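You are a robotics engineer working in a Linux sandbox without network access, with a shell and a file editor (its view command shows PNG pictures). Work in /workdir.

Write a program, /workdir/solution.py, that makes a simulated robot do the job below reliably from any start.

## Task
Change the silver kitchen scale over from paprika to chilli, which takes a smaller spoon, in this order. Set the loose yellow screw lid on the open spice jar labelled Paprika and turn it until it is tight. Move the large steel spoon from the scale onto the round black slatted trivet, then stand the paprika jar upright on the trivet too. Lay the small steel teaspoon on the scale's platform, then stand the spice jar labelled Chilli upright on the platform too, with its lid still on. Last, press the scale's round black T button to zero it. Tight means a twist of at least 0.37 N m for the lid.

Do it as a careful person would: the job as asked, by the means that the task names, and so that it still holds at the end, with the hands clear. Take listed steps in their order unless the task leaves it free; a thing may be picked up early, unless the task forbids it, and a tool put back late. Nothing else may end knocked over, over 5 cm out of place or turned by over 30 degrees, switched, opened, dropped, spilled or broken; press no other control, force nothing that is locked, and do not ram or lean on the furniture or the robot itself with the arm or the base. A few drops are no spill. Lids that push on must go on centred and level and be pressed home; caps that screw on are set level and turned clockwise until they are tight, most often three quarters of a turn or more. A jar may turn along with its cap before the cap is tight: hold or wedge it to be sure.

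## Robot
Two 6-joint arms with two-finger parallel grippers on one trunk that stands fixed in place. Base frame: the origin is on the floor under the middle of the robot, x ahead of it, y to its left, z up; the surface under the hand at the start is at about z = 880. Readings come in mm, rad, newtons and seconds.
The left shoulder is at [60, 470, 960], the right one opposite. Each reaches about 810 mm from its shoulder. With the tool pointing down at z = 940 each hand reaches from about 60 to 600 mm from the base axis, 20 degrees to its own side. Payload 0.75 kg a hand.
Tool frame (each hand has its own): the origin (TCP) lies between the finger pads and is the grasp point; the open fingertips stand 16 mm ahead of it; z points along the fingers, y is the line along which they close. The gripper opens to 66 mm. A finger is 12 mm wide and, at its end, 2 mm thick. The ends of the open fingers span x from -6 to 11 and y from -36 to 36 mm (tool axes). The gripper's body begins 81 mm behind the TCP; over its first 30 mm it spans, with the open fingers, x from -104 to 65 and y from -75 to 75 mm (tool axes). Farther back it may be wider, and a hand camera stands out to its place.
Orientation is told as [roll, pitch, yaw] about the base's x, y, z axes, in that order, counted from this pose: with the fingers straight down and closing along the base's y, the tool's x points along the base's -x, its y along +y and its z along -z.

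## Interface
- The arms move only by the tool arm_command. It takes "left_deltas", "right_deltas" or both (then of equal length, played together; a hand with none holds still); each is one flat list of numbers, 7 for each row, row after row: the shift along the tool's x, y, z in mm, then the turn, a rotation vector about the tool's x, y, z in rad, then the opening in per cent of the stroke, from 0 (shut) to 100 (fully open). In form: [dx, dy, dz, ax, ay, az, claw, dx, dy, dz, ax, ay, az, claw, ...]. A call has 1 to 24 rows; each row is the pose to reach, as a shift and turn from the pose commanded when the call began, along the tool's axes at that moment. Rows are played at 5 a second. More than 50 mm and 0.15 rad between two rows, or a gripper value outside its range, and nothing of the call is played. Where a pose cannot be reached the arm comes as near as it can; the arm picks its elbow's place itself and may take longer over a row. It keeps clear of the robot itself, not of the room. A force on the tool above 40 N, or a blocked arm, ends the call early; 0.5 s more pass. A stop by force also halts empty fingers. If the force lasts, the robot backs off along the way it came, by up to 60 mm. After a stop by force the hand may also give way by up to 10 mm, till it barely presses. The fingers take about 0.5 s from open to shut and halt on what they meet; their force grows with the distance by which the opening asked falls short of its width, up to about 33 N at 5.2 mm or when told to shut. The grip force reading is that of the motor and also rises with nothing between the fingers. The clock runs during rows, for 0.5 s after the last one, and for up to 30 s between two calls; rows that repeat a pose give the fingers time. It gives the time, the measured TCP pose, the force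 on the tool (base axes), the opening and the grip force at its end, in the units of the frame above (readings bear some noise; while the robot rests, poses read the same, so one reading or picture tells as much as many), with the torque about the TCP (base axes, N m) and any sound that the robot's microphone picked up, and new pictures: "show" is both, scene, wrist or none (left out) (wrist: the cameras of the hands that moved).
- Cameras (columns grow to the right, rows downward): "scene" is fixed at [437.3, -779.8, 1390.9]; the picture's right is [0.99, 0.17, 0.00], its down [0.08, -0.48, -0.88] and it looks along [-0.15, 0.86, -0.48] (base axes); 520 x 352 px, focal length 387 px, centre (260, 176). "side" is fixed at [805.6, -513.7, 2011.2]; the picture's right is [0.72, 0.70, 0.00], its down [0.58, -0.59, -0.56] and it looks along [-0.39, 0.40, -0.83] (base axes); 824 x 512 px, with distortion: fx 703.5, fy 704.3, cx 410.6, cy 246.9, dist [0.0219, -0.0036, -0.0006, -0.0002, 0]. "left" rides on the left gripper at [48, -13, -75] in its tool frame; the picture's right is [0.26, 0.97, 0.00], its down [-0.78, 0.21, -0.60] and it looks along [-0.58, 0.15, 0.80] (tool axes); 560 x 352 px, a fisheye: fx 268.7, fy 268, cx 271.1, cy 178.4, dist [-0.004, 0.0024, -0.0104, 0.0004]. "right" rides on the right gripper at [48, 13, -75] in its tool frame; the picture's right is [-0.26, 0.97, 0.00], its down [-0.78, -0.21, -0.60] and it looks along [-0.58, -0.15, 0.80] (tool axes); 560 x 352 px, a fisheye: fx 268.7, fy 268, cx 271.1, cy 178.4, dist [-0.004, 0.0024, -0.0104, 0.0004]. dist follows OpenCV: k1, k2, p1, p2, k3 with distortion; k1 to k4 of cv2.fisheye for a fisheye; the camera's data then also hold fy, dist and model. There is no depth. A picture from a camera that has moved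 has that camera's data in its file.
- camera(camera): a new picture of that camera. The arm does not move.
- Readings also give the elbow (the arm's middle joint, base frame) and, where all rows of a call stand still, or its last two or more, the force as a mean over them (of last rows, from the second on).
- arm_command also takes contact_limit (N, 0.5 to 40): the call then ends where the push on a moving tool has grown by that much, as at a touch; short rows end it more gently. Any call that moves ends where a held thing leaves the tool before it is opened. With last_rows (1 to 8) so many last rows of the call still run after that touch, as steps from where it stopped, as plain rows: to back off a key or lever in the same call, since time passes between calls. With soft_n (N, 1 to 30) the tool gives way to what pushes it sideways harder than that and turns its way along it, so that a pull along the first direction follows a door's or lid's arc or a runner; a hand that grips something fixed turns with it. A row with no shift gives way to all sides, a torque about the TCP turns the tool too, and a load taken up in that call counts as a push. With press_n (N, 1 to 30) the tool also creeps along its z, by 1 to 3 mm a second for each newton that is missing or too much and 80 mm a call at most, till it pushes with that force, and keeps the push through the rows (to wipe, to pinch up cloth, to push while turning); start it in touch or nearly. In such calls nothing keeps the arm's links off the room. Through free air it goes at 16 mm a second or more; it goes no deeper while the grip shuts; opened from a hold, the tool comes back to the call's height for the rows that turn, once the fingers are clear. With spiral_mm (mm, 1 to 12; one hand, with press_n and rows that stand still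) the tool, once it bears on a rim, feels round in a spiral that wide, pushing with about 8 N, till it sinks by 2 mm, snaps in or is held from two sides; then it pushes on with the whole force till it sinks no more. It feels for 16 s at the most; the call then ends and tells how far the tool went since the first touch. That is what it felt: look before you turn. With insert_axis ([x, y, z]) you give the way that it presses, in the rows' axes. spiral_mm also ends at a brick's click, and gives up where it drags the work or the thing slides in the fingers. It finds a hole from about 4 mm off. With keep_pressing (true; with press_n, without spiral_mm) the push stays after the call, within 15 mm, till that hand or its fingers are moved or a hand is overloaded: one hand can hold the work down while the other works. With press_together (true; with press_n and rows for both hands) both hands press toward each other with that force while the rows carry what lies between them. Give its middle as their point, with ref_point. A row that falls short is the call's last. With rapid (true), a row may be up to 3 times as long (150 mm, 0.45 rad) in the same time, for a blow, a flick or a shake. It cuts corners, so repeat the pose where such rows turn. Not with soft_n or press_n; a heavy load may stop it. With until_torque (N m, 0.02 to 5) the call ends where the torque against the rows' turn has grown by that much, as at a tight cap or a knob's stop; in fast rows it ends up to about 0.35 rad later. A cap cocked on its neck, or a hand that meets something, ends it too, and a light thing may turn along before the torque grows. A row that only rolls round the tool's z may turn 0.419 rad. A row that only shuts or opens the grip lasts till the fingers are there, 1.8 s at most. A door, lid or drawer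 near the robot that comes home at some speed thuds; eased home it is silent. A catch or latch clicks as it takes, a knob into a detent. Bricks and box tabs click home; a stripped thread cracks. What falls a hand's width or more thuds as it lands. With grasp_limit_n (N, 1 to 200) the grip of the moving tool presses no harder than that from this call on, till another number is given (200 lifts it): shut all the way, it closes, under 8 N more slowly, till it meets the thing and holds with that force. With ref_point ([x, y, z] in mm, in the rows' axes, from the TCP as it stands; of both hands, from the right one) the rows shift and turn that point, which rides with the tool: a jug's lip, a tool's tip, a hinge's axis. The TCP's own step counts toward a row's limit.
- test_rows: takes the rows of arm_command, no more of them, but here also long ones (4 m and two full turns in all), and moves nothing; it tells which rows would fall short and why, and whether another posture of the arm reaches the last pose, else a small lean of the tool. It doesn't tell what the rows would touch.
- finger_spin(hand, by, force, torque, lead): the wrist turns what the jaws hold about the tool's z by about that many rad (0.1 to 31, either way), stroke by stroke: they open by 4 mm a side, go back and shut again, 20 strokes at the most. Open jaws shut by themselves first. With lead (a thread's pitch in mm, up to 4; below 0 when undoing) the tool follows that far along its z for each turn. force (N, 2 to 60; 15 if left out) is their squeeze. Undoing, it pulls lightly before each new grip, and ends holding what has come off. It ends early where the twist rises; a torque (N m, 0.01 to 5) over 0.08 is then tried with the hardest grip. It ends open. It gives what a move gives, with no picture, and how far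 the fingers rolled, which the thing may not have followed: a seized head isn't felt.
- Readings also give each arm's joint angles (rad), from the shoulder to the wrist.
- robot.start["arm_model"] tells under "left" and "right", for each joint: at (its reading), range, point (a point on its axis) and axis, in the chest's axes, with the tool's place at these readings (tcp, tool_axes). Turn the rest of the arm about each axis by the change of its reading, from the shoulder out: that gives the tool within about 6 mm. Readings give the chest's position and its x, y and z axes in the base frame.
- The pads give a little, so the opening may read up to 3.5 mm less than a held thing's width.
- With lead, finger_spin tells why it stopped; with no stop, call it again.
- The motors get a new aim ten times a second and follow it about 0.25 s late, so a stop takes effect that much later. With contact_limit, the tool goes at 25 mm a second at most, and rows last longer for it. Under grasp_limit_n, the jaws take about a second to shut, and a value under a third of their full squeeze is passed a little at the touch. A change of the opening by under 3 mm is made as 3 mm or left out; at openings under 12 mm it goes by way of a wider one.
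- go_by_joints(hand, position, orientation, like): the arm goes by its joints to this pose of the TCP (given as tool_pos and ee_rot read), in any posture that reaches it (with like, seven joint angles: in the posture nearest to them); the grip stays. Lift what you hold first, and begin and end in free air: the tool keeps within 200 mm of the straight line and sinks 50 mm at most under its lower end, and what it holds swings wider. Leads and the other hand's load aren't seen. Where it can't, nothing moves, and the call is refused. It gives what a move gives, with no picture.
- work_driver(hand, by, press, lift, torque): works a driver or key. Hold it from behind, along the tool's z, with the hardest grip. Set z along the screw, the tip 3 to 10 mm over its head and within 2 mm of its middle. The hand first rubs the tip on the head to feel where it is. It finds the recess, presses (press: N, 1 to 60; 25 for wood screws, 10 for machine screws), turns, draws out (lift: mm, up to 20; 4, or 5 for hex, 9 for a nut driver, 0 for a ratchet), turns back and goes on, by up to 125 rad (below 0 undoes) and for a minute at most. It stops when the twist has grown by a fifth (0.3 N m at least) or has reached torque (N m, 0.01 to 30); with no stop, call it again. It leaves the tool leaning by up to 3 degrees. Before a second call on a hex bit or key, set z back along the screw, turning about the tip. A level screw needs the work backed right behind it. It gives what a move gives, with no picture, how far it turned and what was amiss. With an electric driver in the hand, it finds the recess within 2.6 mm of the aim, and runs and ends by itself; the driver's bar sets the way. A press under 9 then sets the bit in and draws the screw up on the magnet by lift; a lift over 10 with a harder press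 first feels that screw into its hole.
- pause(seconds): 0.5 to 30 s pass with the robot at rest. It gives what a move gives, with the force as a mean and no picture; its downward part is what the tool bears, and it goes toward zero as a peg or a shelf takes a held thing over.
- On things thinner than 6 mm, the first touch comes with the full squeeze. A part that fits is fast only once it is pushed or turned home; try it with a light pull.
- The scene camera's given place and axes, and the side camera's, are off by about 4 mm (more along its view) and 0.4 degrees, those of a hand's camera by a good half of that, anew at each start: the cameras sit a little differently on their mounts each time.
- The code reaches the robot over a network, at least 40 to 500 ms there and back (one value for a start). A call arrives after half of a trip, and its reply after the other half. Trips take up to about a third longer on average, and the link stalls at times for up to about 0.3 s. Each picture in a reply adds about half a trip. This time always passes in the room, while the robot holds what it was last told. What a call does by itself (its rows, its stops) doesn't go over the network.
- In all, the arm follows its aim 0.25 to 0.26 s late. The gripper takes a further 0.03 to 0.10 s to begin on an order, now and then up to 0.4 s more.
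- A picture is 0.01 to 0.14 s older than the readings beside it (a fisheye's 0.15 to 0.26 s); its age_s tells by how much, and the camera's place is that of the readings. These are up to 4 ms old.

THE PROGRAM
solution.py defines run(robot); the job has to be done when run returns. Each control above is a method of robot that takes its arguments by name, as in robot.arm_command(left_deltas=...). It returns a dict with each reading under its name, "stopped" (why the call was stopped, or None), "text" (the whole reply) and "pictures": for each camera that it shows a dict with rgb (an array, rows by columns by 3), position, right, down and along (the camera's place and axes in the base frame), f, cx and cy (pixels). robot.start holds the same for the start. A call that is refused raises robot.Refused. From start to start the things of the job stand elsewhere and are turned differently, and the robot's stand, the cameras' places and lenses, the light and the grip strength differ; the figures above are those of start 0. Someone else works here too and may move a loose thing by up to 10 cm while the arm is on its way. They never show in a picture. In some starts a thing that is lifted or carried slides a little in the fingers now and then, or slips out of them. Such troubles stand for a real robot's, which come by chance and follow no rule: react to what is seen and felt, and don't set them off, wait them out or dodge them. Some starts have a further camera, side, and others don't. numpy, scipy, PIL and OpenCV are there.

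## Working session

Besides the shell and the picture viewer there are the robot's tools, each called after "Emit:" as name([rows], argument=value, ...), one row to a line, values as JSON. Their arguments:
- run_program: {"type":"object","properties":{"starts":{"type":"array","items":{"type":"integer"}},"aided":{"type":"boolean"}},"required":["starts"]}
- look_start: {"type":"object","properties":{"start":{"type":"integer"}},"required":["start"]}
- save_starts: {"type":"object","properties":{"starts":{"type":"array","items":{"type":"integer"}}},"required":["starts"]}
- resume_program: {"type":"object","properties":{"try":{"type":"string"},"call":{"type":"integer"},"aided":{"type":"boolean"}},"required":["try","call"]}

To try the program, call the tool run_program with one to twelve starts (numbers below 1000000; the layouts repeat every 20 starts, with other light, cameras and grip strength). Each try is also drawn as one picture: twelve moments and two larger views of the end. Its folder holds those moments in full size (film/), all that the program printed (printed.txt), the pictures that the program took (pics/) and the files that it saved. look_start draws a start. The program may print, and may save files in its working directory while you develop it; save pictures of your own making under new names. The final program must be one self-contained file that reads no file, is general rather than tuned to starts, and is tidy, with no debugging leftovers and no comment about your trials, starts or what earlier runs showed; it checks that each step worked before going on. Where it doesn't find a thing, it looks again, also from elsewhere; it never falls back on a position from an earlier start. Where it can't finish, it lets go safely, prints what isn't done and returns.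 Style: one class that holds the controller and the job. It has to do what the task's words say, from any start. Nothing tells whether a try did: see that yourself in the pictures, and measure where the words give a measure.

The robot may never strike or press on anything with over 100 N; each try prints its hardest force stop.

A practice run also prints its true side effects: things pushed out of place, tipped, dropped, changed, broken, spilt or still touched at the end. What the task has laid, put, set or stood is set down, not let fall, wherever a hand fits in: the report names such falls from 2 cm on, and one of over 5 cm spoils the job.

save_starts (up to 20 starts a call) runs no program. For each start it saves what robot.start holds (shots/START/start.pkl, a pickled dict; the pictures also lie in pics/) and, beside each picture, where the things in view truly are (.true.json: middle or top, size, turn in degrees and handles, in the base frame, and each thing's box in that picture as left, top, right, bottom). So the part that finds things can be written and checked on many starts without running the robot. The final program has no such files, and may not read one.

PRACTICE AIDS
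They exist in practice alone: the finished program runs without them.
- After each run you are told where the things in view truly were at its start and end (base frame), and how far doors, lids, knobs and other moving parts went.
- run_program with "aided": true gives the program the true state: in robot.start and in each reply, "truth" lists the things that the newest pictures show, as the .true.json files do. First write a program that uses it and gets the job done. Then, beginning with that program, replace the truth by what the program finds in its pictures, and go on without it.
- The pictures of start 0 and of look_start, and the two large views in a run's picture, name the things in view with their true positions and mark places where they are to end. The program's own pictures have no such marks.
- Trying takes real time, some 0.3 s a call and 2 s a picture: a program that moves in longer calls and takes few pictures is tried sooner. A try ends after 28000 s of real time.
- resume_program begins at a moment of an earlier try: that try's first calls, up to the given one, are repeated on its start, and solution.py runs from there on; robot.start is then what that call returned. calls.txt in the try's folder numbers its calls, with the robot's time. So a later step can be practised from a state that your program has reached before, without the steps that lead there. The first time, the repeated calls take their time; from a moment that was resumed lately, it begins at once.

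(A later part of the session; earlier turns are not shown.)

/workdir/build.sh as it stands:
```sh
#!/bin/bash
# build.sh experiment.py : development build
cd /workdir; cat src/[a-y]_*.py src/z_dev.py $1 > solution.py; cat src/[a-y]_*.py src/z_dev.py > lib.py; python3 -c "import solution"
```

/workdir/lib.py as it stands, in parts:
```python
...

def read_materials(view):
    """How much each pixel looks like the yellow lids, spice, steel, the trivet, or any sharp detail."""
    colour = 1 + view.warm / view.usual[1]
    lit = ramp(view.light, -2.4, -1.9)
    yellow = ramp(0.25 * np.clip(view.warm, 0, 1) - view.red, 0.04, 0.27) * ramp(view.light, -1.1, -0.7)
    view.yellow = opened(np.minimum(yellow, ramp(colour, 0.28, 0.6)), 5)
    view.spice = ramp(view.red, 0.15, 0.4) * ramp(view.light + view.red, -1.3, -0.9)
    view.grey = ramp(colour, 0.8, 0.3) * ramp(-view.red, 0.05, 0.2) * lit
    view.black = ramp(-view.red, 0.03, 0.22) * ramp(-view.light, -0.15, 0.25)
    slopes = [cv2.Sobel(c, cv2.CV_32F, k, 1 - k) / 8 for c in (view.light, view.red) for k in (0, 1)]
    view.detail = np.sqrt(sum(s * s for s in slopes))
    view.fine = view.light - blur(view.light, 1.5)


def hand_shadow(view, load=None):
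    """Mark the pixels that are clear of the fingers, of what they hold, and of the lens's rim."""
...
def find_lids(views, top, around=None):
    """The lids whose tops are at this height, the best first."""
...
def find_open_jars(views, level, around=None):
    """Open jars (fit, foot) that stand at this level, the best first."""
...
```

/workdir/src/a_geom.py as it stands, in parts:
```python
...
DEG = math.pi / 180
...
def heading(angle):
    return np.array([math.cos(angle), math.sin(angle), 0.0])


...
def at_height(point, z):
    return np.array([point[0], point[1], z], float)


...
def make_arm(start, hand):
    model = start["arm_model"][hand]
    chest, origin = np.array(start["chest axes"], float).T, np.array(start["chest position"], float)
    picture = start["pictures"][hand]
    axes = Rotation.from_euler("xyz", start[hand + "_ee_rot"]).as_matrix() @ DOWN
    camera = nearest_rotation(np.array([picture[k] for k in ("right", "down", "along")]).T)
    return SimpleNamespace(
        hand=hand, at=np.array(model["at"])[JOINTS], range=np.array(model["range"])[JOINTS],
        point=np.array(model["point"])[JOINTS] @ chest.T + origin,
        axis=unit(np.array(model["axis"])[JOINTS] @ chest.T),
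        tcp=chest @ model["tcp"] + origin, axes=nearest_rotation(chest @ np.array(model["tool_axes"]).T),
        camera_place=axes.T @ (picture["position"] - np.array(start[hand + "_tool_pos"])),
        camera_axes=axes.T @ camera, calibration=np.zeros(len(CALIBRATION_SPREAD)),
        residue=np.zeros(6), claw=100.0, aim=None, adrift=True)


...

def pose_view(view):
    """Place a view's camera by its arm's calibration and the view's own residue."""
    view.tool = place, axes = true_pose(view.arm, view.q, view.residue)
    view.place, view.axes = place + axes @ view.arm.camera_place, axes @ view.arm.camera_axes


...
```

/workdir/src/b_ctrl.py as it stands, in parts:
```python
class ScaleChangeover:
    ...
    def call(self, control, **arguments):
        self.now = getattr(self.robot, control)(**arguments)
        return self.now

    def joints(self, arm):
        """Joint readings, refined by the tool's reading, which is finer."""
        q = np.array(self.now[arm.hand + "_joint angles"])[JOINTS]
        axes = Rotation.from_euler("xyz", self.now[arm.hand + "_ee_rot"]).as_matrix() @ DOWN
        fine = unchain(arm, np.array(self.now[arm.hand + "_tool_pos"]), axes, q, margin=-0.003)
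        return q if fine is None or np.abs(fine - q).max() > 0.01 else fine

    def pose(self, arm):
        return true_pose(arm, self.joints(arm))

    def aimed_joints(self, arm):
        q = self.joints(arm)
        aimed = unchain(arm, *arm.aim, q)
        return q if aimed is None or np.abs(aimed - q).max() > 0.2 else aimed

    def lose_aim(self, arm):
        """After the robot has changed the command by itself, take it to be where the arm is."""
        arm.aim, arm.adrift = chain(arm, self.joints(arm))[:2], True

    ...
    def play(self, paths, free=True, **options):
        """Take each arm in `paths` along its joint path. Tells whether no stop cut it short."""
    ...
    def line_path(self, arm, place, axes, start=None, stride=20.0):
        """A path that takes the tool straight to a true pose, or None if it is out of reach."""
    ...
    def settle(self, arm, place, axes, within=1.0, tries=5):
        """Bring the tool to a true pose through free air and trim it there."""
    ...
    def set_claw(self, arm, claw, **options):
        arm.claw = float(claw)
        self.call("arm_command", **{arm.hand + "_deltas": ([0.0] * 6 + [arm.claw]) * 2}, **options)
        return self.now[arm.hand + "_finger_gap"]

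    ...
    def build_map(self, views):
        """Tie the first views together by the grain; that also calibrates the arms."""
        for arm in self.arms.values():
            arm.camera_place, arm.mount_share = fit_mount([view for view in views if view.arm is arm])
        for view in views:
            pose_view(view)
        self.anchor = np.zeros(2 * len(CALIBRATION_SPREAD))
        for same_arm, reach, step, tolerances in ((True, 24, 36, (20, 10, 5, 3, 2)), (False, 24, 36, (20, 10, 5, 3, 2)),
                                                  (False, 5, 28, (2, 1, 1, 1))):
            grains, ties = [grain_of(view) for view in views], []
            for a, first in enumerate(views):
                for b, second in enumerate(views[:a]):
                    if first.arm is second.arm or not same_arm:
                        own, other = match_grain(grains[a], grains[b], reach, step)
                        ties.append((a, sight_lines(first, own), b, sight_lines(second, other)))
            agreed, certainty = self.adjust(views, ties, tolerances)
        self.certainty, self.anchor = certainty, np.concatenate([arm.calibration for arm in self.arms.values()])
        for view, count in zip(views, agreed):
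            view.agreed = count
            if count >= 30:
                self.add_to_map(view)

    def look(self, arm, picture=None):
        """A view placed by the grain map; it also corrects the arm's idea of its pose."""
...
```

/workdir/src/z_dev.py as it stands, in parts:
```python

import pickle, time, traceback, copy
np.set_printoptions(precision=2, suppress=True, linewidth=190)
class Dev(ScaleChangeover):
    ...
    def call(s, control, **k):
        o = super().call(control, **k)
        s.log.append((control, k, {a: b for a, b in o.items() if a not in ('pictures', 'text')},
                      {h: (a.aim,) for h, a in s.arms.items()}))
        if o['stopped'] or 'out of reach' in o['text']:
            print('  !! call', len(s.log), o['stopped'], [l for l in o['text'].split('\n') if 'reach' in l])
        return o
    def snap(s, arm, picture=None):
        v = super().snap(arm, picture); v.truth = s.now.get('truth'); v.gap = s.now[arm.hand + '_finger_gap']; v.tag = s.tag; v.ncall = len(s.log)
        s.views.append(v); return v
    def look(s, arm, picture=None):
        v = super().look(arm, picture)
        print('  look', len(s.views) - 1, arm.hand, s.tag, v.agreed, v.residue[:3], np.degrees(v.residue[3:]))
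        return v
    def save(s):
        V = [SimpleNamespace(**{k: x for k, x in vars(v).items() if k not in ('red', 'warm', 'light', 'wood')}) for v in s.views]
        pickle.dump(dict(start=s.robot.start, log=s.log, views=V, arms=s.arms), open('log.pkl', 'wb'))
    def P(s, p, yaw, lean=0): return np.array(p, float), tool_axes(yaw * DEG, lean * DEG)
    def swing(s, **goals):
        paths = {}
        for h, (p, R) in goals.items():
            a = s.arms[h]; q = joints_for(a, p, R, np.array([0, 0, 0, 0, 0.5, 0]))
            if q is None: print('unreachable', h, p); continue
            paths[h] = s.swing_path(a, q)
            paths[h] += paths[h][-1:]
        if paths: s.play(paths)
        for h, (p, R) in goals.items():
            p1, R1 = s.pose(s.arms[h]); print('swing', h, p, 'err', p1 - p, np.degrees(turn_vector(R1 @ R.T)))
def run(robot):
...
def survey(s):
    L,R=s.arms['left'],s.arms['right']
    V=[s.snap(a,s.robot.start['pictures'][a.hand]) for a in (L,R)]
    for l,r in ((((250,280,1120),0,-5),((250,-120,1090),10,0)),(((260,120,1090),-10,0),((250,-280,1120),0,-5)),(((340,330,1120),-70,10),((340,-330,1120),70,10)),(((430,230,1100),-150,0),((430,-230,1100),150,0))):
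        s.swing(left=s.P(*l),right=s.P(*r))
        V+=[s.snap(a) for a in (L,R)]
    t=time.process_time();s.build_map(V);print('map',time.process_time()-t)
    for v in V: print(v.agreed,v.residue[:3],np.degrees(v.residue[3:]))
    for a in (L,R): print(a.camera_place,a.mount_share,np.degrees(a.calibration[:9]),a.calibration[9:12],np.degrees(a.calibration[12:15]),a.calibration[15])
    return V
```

```bash
cd /workdir && python3 - <<'E'
s=open('src/b_ctrl.py').read()
s=s.replace('''        pose_view(view)
        return view

    def adjust''','''        read_materials(view)
        pose_view(view)
        hand_shadow(view, arm.load)
        return view

    def adjust''')
s=s.replace('''        for view in views:
            pose_view(view)
        self.anchor''','''        for view in views:
            pose_view(view)
            hand_shadow(view)
        self.anchor''')
open('src/b_ctrl.py','w').write(s)
s=open('src/a_geom.py').read()
s=s.replace("claw=100.0, aim=None,","claw=100.0, load=None, aim=None,")
open('src/a_geom.py','w').write(s)
s=open('src/z_dev.py').read()
s=s.replace("import pickle, time, traceback, copy\n","""import pickle, time, traceback, copy, builtins
NOTES=[]
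def note(*a): NOTES.append(' '.join(map(str,a)))
""")
s=s.replace("print('  look'","note('  look'").replace("print('swing'","note('swing'").replace("print('map'","note('map'").replace("print(v.agreed","note(v.agreed").replace("print(a.camera_place","note(a.camera_place").replace("print('  !! call'","note('  !! call'")
s=s.replace("if k not in ('red', 'warm', 'light', 'wood')","if k == 'rgb' or not (isinstance(x, np.ndarray) and x.shape[:2] == v.rgb.shape[:2])")
s=s.replace("v.gap = s.now[arm.hand + '_finger_gap']; ","v.load = arm.load; ")
s=s.replace("        pickle.dump(","        open('notes.txt','w').write('\\n'.join(NOTES)+'\\n')\n        pickle.dump(")
s=s.replace("if a not in ('pictures', 'text')","if a not in ('pictures', 'truth')")
s+='''
def extra(s):
    keys=[k for k in s.now if k!='text']
    return [l for l in s.now['text'].split('\\n') if not any(l.startswith(k+':') for k in keys if k!='stopped' and ('left_' in k or 'right_' in k or 'chest' in k or k=='clock'))]
def state(s,a,what=''):
    p,R=s.pose(a);h=a.hand;o=s.now
    note('#%d'%len(s.log),what,h,p,'tilt',np.degrees(R[:2,2]),'q6 %.1f'%np.degrees(s.joints(a)[5]),'lead',np.degrees(s.aimed_joints(a)-s.joints(a)),'gap',o[h+'_finger_gap'],o[h+'_finger_force'],'F',o[h+'_ft_force'],'M',o[h+'_moment'],o['stopped'],extra(s))
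'''
open('src/z_dev.py','w').write(s)
E
cat > e5.py <<'E'
def experiment(s):
    L,R=s.arms['left'],s.arms['right']
    V=survey(s)
    lid=find_lids(V,898)[0][1];jar=find_open_jars(V,898)[0][1];note(lid,jar)
    def goto(a,p,yaw,lean=0,tag='',look=True):
        s.tag=tag;P=s.P(p,yaw,lean);s.swing(**{a.hand:P});s.settle(a,*P,tries=2)
        return s.look(a) if look else None
    s.swing(left=s.P((330,330,1100),-60),right=s.P((300,-330,1100),30))
    W=[goto(L,at_height(jar,1045)-70*heading(y*DEG),y,0,'jar') for y in (-100,-10)]
    for w in ([W[0]],[W[1]],W): note('jar',find_open_jars(w,898,jar))
    jar=find_open_jars(W,898,jar)[0][1]
    yaw=-90
    goto(L,at_height(lid,1030),yaw,look=False)
    s.settle(L,*s.P(at_height(lid,945),yaw));v=s.look(L);f=find_lids([v],898,lid);note('lid',f);lid=f[0][1]
    s.settle(L,*s.P(at_height(lid,915),yaw));s.settle(L,*s.P(at_height(lid,901),yaw));state(s,L,'at lid')
    s.set_claw(L,0);state(s,L,'shut');s.tag='grip';s.look(L)
    p,Rm=s.pose(L);off=Rm.T@(at_height(lid,880)-p);note('off',off)
    s.play({'left':s.line_path(L,*s.P(at_height(lid,1045),yaw))});state(s,L,'lifted')
    s.tag='held';s.look(L)
    goto(L,at_height(jar,1045),yaw,0,'over')
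    s.settle(L,*s.P(at_height(jar,998+off[2]+6),yaw));state(s,L,'above');s.look(L)
    s.settle(L,*s.P(at_height(jar,998+off[2]+3),yaw),within=0.7);state(s,L,'above2')
    for z in (-2,-6,-10,-14,-18):
        s.play({'left':s.line_path(L,*s.P(at_height(jar,998+off[2]+z),yaw))*2},free=False);state(s,L,'down %d'%z)
    s.tag='seated';s.look(L)
    for k in range(2):
        s.call('finger_spin',hand='left',by=4.0,force=15,torque=0.05,lead=3.0);state(s,L,'spin');s.look(L)
    s.call('finger_spin',hand='left',by=3.0,force=30,torque=0.5,lead=3.0);state(s,L,'spin hard');s.look(L)
    L.claw=100.;s.set_claw(L,100);s.lose_aim(L)
    s.play({'left':s.line_path(L,*s.P(at_height(jar,1060),yaw))});s.look(L)
E
./build.sh e5.py
```

```text
(no output)
```

Emit:
run_program(starts=[113], aided=true)

```text
start 113: the program ran to its end; ended at 169 s after 65 calls; force stops 0; side effects: none; picture: runs/006_start113/film.png
truly, at the start (base frame, mm): spice jar middle [431.0, 137.0, 948.0], turned 170.0 degrees; spoon middle [451.0, 254.0, 907.0], turned 12.0 degrees; trivet middle [340.0, -188.0, 889.0], turned 13.0 degrees; teaspoon middle [270.0, 200.0, 887.0], turned -90.0 degrees; kitchen scale pan top [438.0, 200.0, 898.0], turned -90.0 degrees; spice jar middle [291.0, -29.0, 930.0], turned 134.0 degrees; kitchen scale tare button middle [334.0, 145.0, 899.0], slid to -0.0 (shut 0.0, open 2.0); lid middle [291.0, -29.0, 974.0], turned 134.0 degrees; lid middle [280.0, 70.0, 889.0], turned -90.0 degrees; kitchen scale middle [420.0, 200.0, 889.0], turned -90.0 degrees; cherry stone middle [544.0, 424.0, 887.0], turned 4.0 degrees; cherry stone middle [554.0, 418.0, 887.0], turned -168.0 degrees; cherry stone middle [544.0, 436.0, 887.0], turned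 -43.0 degrees; pitted cherry middle [664.0, 7.0, 916.0], turned 8.0 degrees; pitted cherry middle [670.0, -16.0, 916.0], turned 37.0 degrees; cherry stone middle [554.0, 431.0, 887.0], turned 145.0 degrees
truly, at the end (base frame, mm): spice jar middle [428.0, 133.0, 948.0], turned 112.0 degrees; spoon middle [451.0, 254.0, 907.0], turned 12.0 degrees; trivet middle [340.0, -188.0, 889.0], turned 13.0 degrees; teaspoon middle [270.0, 200.0, 887.0], turned -90.0 degrees; kitchen scale pan top [438.0, 200.0, 898.0], turned -90.0 degrees; spice jar middle [291.0, -29.0, 930.0], turned 134.0 degrees; kitchen scale tare button middle [334.0, 145.0, 899.0], slid to -0.0 (shut 0.0, open 2.0); lid middle [428.0, 133.0, 995.0], turned -164.0 degrees; kitchen scale middle [420.0, 200.0, 889.0], turned -90.0 degrees; lid middle [291.0, -29.0, 974.0], turned 134.0 degrees; pitted cherry middle [665.0, 34.0, 916.0], turned 70.0 degrees; pitted cherry middle [682.0, 56.0, 916.0], turned -13.0 degrees; pitted cherry middle [664.0, 7.0, 916.0], turned 8.0 degrees; pitted cherry middle [687.0, 30.0, 916.0], turned -64.0 degrees; pitted cherry middle [670.0, -16.0, 916.0], turned 37.0 degrees; pitted cherry middle [712.0, 70.0, 916.0], turned -104.0 degrees
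truly, parts that move: kitchen scale tare button slides from 0 (shut) to 2 (open) mm: -0 at the start, -0 to -0 on the way, -0 at the end
```

```bash
cd /workdir; ls; ls runs/006_start113; cat runs/006_start113/notes.txt; cat e5.py
```

```text
base_exp.py
build.sh
dev.py
dv.py
e3.py
e4.py
e5.py
exp1.py
exp2.py
lib.py
mont.py
ms.py
pics
reg.py
runs
sheet.py
shots
solution.py
src
start0
summ.py
t1.py
t10.py
t11.py
t12.py
t13.py
t14.py
t15.py
t16.py
t2.py
t3.py
t4.py
t5.py
t6.py
t7.py
t8.py
t9.py
tmp
vs.py
calls.txt
film
film.png
log.pkl
notes.txt
pics
printed.txt
solution.py
swing left [ 250.  280. 1120.] err [-1.39  1.01 -0.2 ] [-0.23  0.21 -0.27]
swing right [ 250. -120. 1090.] err [-1.6 -1.3  0.9] [ 0.   -0.    0.14]
swing left [ 260.  120. 1090.] err [1.79 1.2  0.9 ] [ 0.23 -0.33  0.38]
swing right [ 250. -280. 1120.] err [-1.31 -0.6  -1.1 ] [ 0.57 -0.02 -0.05]
swing left [ 340.  330. 1120.] err [ 0.39  0.3  -1.19] [-0.32  0.3  -0.09]
swing right [ 340. -330. 1120.] err [ 0.59  0.4  -0.4 ] [ 0.4   0.51 -0.28]
swing left [ 430.  230. 1100.] err [ 0.77 -1.1   2.5 ] [-0.2  -0.11  0.17]
swing right [ 430. -230. 1100.] err [-0.2  -0.02  2.  ] [ 0.13 -0.34  0.06]
map 3.5416800250000007
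181 [-0.38 -0.15 -0.18] [ 0.03  0.   -0.08]
222 [0.38 0.25 0.14] [-0.05  0.01  0.04]
198 [-0.56 -0.52 -0.14] [ 0.01  0.01 -0.09]
255 [ 0.09  0.31 -0.12] [-0.03  0.02 -0.1 ]
180 [ 0.95 -0.05 -0.59] [0.17 0.03 0.03]
204 [-0.39  0.31 -0.34] [0.04 0.   0.04]
75 [-0.43  0.17 -0.04] [-0.2  -0.1   0.02]
134 [-0.4   0.02 -0.21] [ 0.06 -0.09  0.06]
136 [ 0.41 -0.3   1.03] [ 0.17 -0.05  0.16]
195 [ 0.33 -0.04  0.66] [-0.19  0.05 -0.06]
[ 44.96 -11.14 -76.72] 1.0 [ 1.18  0.13  0.19 -2.56 -0.45  1.89  0.03  0.01 -0.04] [ 0.28 -0.23 -0.04] [-0.15 -0.06 -0.03] 0.739604581222443
[ 45.02   9.93 -70.48] 0.9642857142857143 [ 1.05  0.29  0.15 -2.76 -0.6   0.07 -0.02  0.03  0.  ] [ 0.16  0.56 -0.06] [-0.16 -0.01  0.  ] 1.1927567105056989
[280.66  69.66 898.  ] [431.35 136.93 898.  ]
swing left [ 330.  330. 1100.] err [-0.76  0.31 -2.14] [ 0.05 -0.12 -0.02]
swing right [ 300. -330. 1100.] err [ 0.81 -0.3  -0.85] [-0.02  0.16  0.09]
swing left [ 443.5   205.87 1045.  ] err [ 0.82 -0.66  1.34] [-0.14  0.02 -0.19]
  look 10 left jar 53 [ 0.28  0.03 -0.02] [-0.01 -0.02  0.05]
swing left [ 362.41  149.08 1045.  ] err [-0.46  1.02 -0.94] [ 0.14 -0.19  0.27]
  look 11 left jar 108 [-0.09 -0.06  0.28] [0.03 0.03 0.03]
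jar [(0.9821428571428571, array([431.76, 136.48, 898.  ]))]
jar [(0.625, array([431.53, 137.38, 898.  ]))]
jar [(0.8303571428571429, array([431.88, 137.24, 898.  ]))]
swing left [ 280.66   69.66 1030.  ] err [ 0.13 -1.15  1.29] [-0.25  0.02  0.14]
  look 12 left  138 [ 1.27  0.42 -1.38] [ 0.23 -0.04  0.14]
lid [(0.9791666666666666, array([280.77,  70.31, 898.  ]))]
#23 at lid left [280.26  69.67 900.69] tilt [0.01 0.04] q6 -30.5 lead [ 0.06  0.08 -0.23  0.1   0.11 -0.14] gap 66.0 0.1 F [-8.4, 15.3, -2.3] M [-0.36, -0.09, 0.0] None ["left joints allow a turn about the tool's z of: [2.443, -3.491]"]
#24 shut left [280.36  69.47 900.79] tilt [0.01 0.04] q6 -30.5 lead [ 0.06  0.05 -0.15  0.1   0.07 -0.14] gap 37.2 32.1 F [-1.4, 5.1, 1.3] M [0.09, 0.18, 0.01] None ["left joints allow a turn about the tool's z of: [2.443, -3.491]"]
  look 13 left grip 85 [ 0.88  0.09 -0.93] [ 0.24 -0.1   0.13]
off [ 1.3   0.36 20.91]
#25 lifted left [ 281.26   72.22 1043.99] tilt [-0.21  0.22] q6 -30.9 lead [-0.04 -1.74 -0.37 -0.07  0.2  -0.19] gap 37.2 32.4 F [-0.5, 0.8, -7.9] M [-0.31, -0.21, -0.01] None ["left joints allow a turn about the tool's z of: [2.443, -3.491]"]
  look 14 left held 48 [ 0.06 -0.07 -0.31] [ 0.06 -0.06  0.01]
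swing left [ 431.88  137.24 1045.  ] err [-0.84 -0.15  1.08] [-0.39 -0.05 -0.32]
  look 15 left over 68 [0.23 0.07 0.72] [-0.02 -0.01  0.  ]
#30 above left [ 431.51  136.65 1024.9 ] tilt [ 0.01 -0.2 ] q6 -49.9 lead [ 0.05 -1.87  0.5  -0.05 -0.11 -0.23] gap 37.2 31.6 F [21.0, -17.4, 7.0] M [0.3, 0.21, -0.03] None ["left joints allow a turn about the tool's z of: [2.094, -3.84]"]
  look 16 left over 60 [-0.14  0.18  0.61] [-0.09  0.06 -0.07]
#35 above2 left [ 431.82  137.21 1022.19] tilt [-0.  0.] q6 -50.0 lead [-0.09  0.02 -0.27 -0.03  0.21 -0.16] gap 37.2 32.4 F [-16.1, 13.4, -9.7] M [-0.35, -0.24, 0.02] None ["left joints allow a turn about the tool's z of: [2.094, -3.84]"]
#36 down -2 left [ 431.82  137.23 1016.08] tilt [-0.22  0.13] q6 -50.0 lead [-0.07 -2.1   0.72 -0.08 -0.4  -0.15] gap 37.2 32.1 F [19.2, -16.5, 4.8] M [0.25, 0.2, 0.03] None ["left joints allow a turn about the tool's z of: [2.094, -3.84]"]
#37 down -6 left [ 432.63  137.43 1012.51] tilt [ 0.18 -0.06] q6 -50.0 lead [-0.04 -1.85  0.38  0.05  0.11 -0.12] gap 37.2 32.1 F [19.8, -18.4, 6.6] M [0.19, 0.34, -0.02] None ["left joints allow a turn about the tool's z of: [2.094, -3.84]"]
#38 down -10 left [ 432.44  137.64 1010.52] tilt [ 0.18 -0.05] q6 -50.0 lead [ 0.14 -1.71  0.7   0.05 -0.25 -0.1 ] gap 37.2 32.2 F [18.2, -15.2, 7.6] M [0.36, 0.24, 0.0] None ["left joints allow a turn about the tool's z of: [2.094, -3.84]"]
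#39 down -14 left [ 431.75  137.65 1007.73] tilt [ 0.3  -0.18] q6 -49.6 lead [ 0.1  -1.35  0.46  0.04 -0.11 -0.03] gap 37.2 32.3 F [20.1, -15.0, 8.5] M [0.36, 0.33, -0.05] None ["left joints allow a turn about the tool's z of: [2.094, -3.84]"]
#40 down -18 left [ 431.85  137.34 1007.53] tilt [ 0.4  -0.29] q6 -49.9 lead [ 0.08  0.43  1.15  0.02 -0.68 -0.13] gap 37.2 32.1 F [12.0, -9.8, 19.6] M [0.64, 0.56, 0.04] None ["left joints allow a turn about the tool's z of: [2.094, -3.84]"]
  look 17 left seated 57 [0.   0.25 0.48] [-0.07  0.03 -0.  ]
  !! call 41 the arm has no room for the strokes []
#41 spin left [ 428.19  138.64 1017.57] tilt [-1.35  0.29] q6 -165.0 lead [0. 0. 0. 0. 0. 0.] gap 38.1 14.7 F [-11.0, 9.0, -0.1] M [-0.13, -0.27, 0.05] the arm has no room for the strokes ['fingers rolled: 1.309', 'strokes: 5', 'stopped: the arm has no room for the strokes']
  look 18 left seated 65 [ 0.14 -0.17  0.6 ] [-0.    0.03  0.09]
  !! call 42 the force on the tool changed by as much as was asked; the commanded pose is now the measured one []
#42 spin left [ 427.32  139.08 1074.35] tilt [-0.37  0.06] q6 -175.2 lead [0. 0. 0. 0. 0. 0.] gap 66.0 0.0 F [-10.6, 8.7, -11.8] M [-0.33, -0.26, -0.01] the force on the tool changed by as much as was asked; the commanded pose is now the measured one ['stopped: the force on the tool changed by as much as was asked; the commanded pose is now the measured one', 'fingers rolled: 0.0', 'strokes: 0']
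  look 19 left seated 99 [-0.16 -0.32  0.85] [0.09 0.05 0.03]
  !! call 43 the jaws are shut, and hold nothing []
#43 spin hard left [ 426.19  138.96 1079.34] tilt [-0.27  0.1 ] q6 -175.1 lead [0. 0. 0. 0. 0. 0.] gap 0.0 23.5 F [-12.4, 12.2, -11.7] M [-0.3, -0.21, -0.03] the jaws are shut, and hold nothing ['fingers rolled: 0.0', 'strokes: 0', 'stopped: the jaws are shut, and hold nothing']
  look 20 left seated 96 [-0.24 -0.01  0.79] [-0.01 -0.12  0.  ]
  look 21 left seated 83 [ 0.09  0.18 -0.29] [-0.05  0.08 -0.  ]
def experiment(s):
    L,R=s.arms['left'],s.arms['right']
    V=survey(s)
    lid=find_lids(V,898)[0][1];jar=find_open_jars(V,898)[0][1];note(lid,jar)
    def goto(a,p,yaw,lean=0,tag='',look=True):
        s.tag=tag;P=s.P(p,yaw,lean);s.swing(**{a.hand:P});s.settle(a,*P,tries=2)
        return s.look(a) if look else None
    s.swing(left=s.P((330,330,1100),-60),right=s.P((300,-330,1100),30))
    W=[goto(L,at_height(jar,1045)-70*heading(y*DEG),y,0,'jar') for y in (-100,-10)]
    for w in ([W[0]],[W[1]],W): note('jar',find_open_jars(w,898,jar))
    jar=find_open_jars(W,898,jar)[0][1]
    yaw=-90
    goto(L,at_height(lid,1030),yaw,look=False)
    s.settle(L,*s.P(at_height(lid,945),yaw));v=s.look(L);f=find_lids([v],898,lid);note('lid',f);lid=f[0][1]
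    s.settle(L,*s.P(at_height(lid,915),yaw));s.settle(L,*s.P(at_height(lid,901),yaw));state(s,L,'at lid')
    s.set_claw(L,0);state(s,L,'shut');s.tag='grip';s.look(L)
    p,Rm=s.pose(L);off=Rm.T@(at_height(lid,880)-p);note('off',off)
    s.play({'left':s.line_path(L,*s.P(at_height(lid,1045),yaw))});state(s,L,'lifted')
    s.tag='held';s.look(L)
    goto(L,at_height(jar,1045),yaw,0,'over')
    s.settle(L,*s.P(at_height(jar,998+off[2]+6),yaw));state(s,L,'above');s.look(L)
    s.settle(L,*s.P(at_height(jar,998+off[2]+3),yaw),within=0.7);state(s,L,'above2')
    for z in (-2,-6,-10,-14,-18):
        s.play({'left':s.line_path(L,*s.P(at_height(jar,998+off[2]+z),yaw))*2},free=False);state(s,L,'down %d'%z)
    s.tag='seated';s.look(L)
    for k in range(2):
        s.call('finger_spin',hand='left',by=4.0,force=15,torque=0.05,lead=3.0);state(s,L,'spin');s.look(L)
    s.call('finger_spin',hand='left',by=3.0,force=30,torque=0.5,lead=3.0);state(s,L,'spin hard');s.look(L)
    L.claw=100.;s.set_claw(L,100);s.lose_aim(L)
    s.play({'left':s.line_path(L,*s.P(at_height(jar,1060),yaw))});s.look(L)
```

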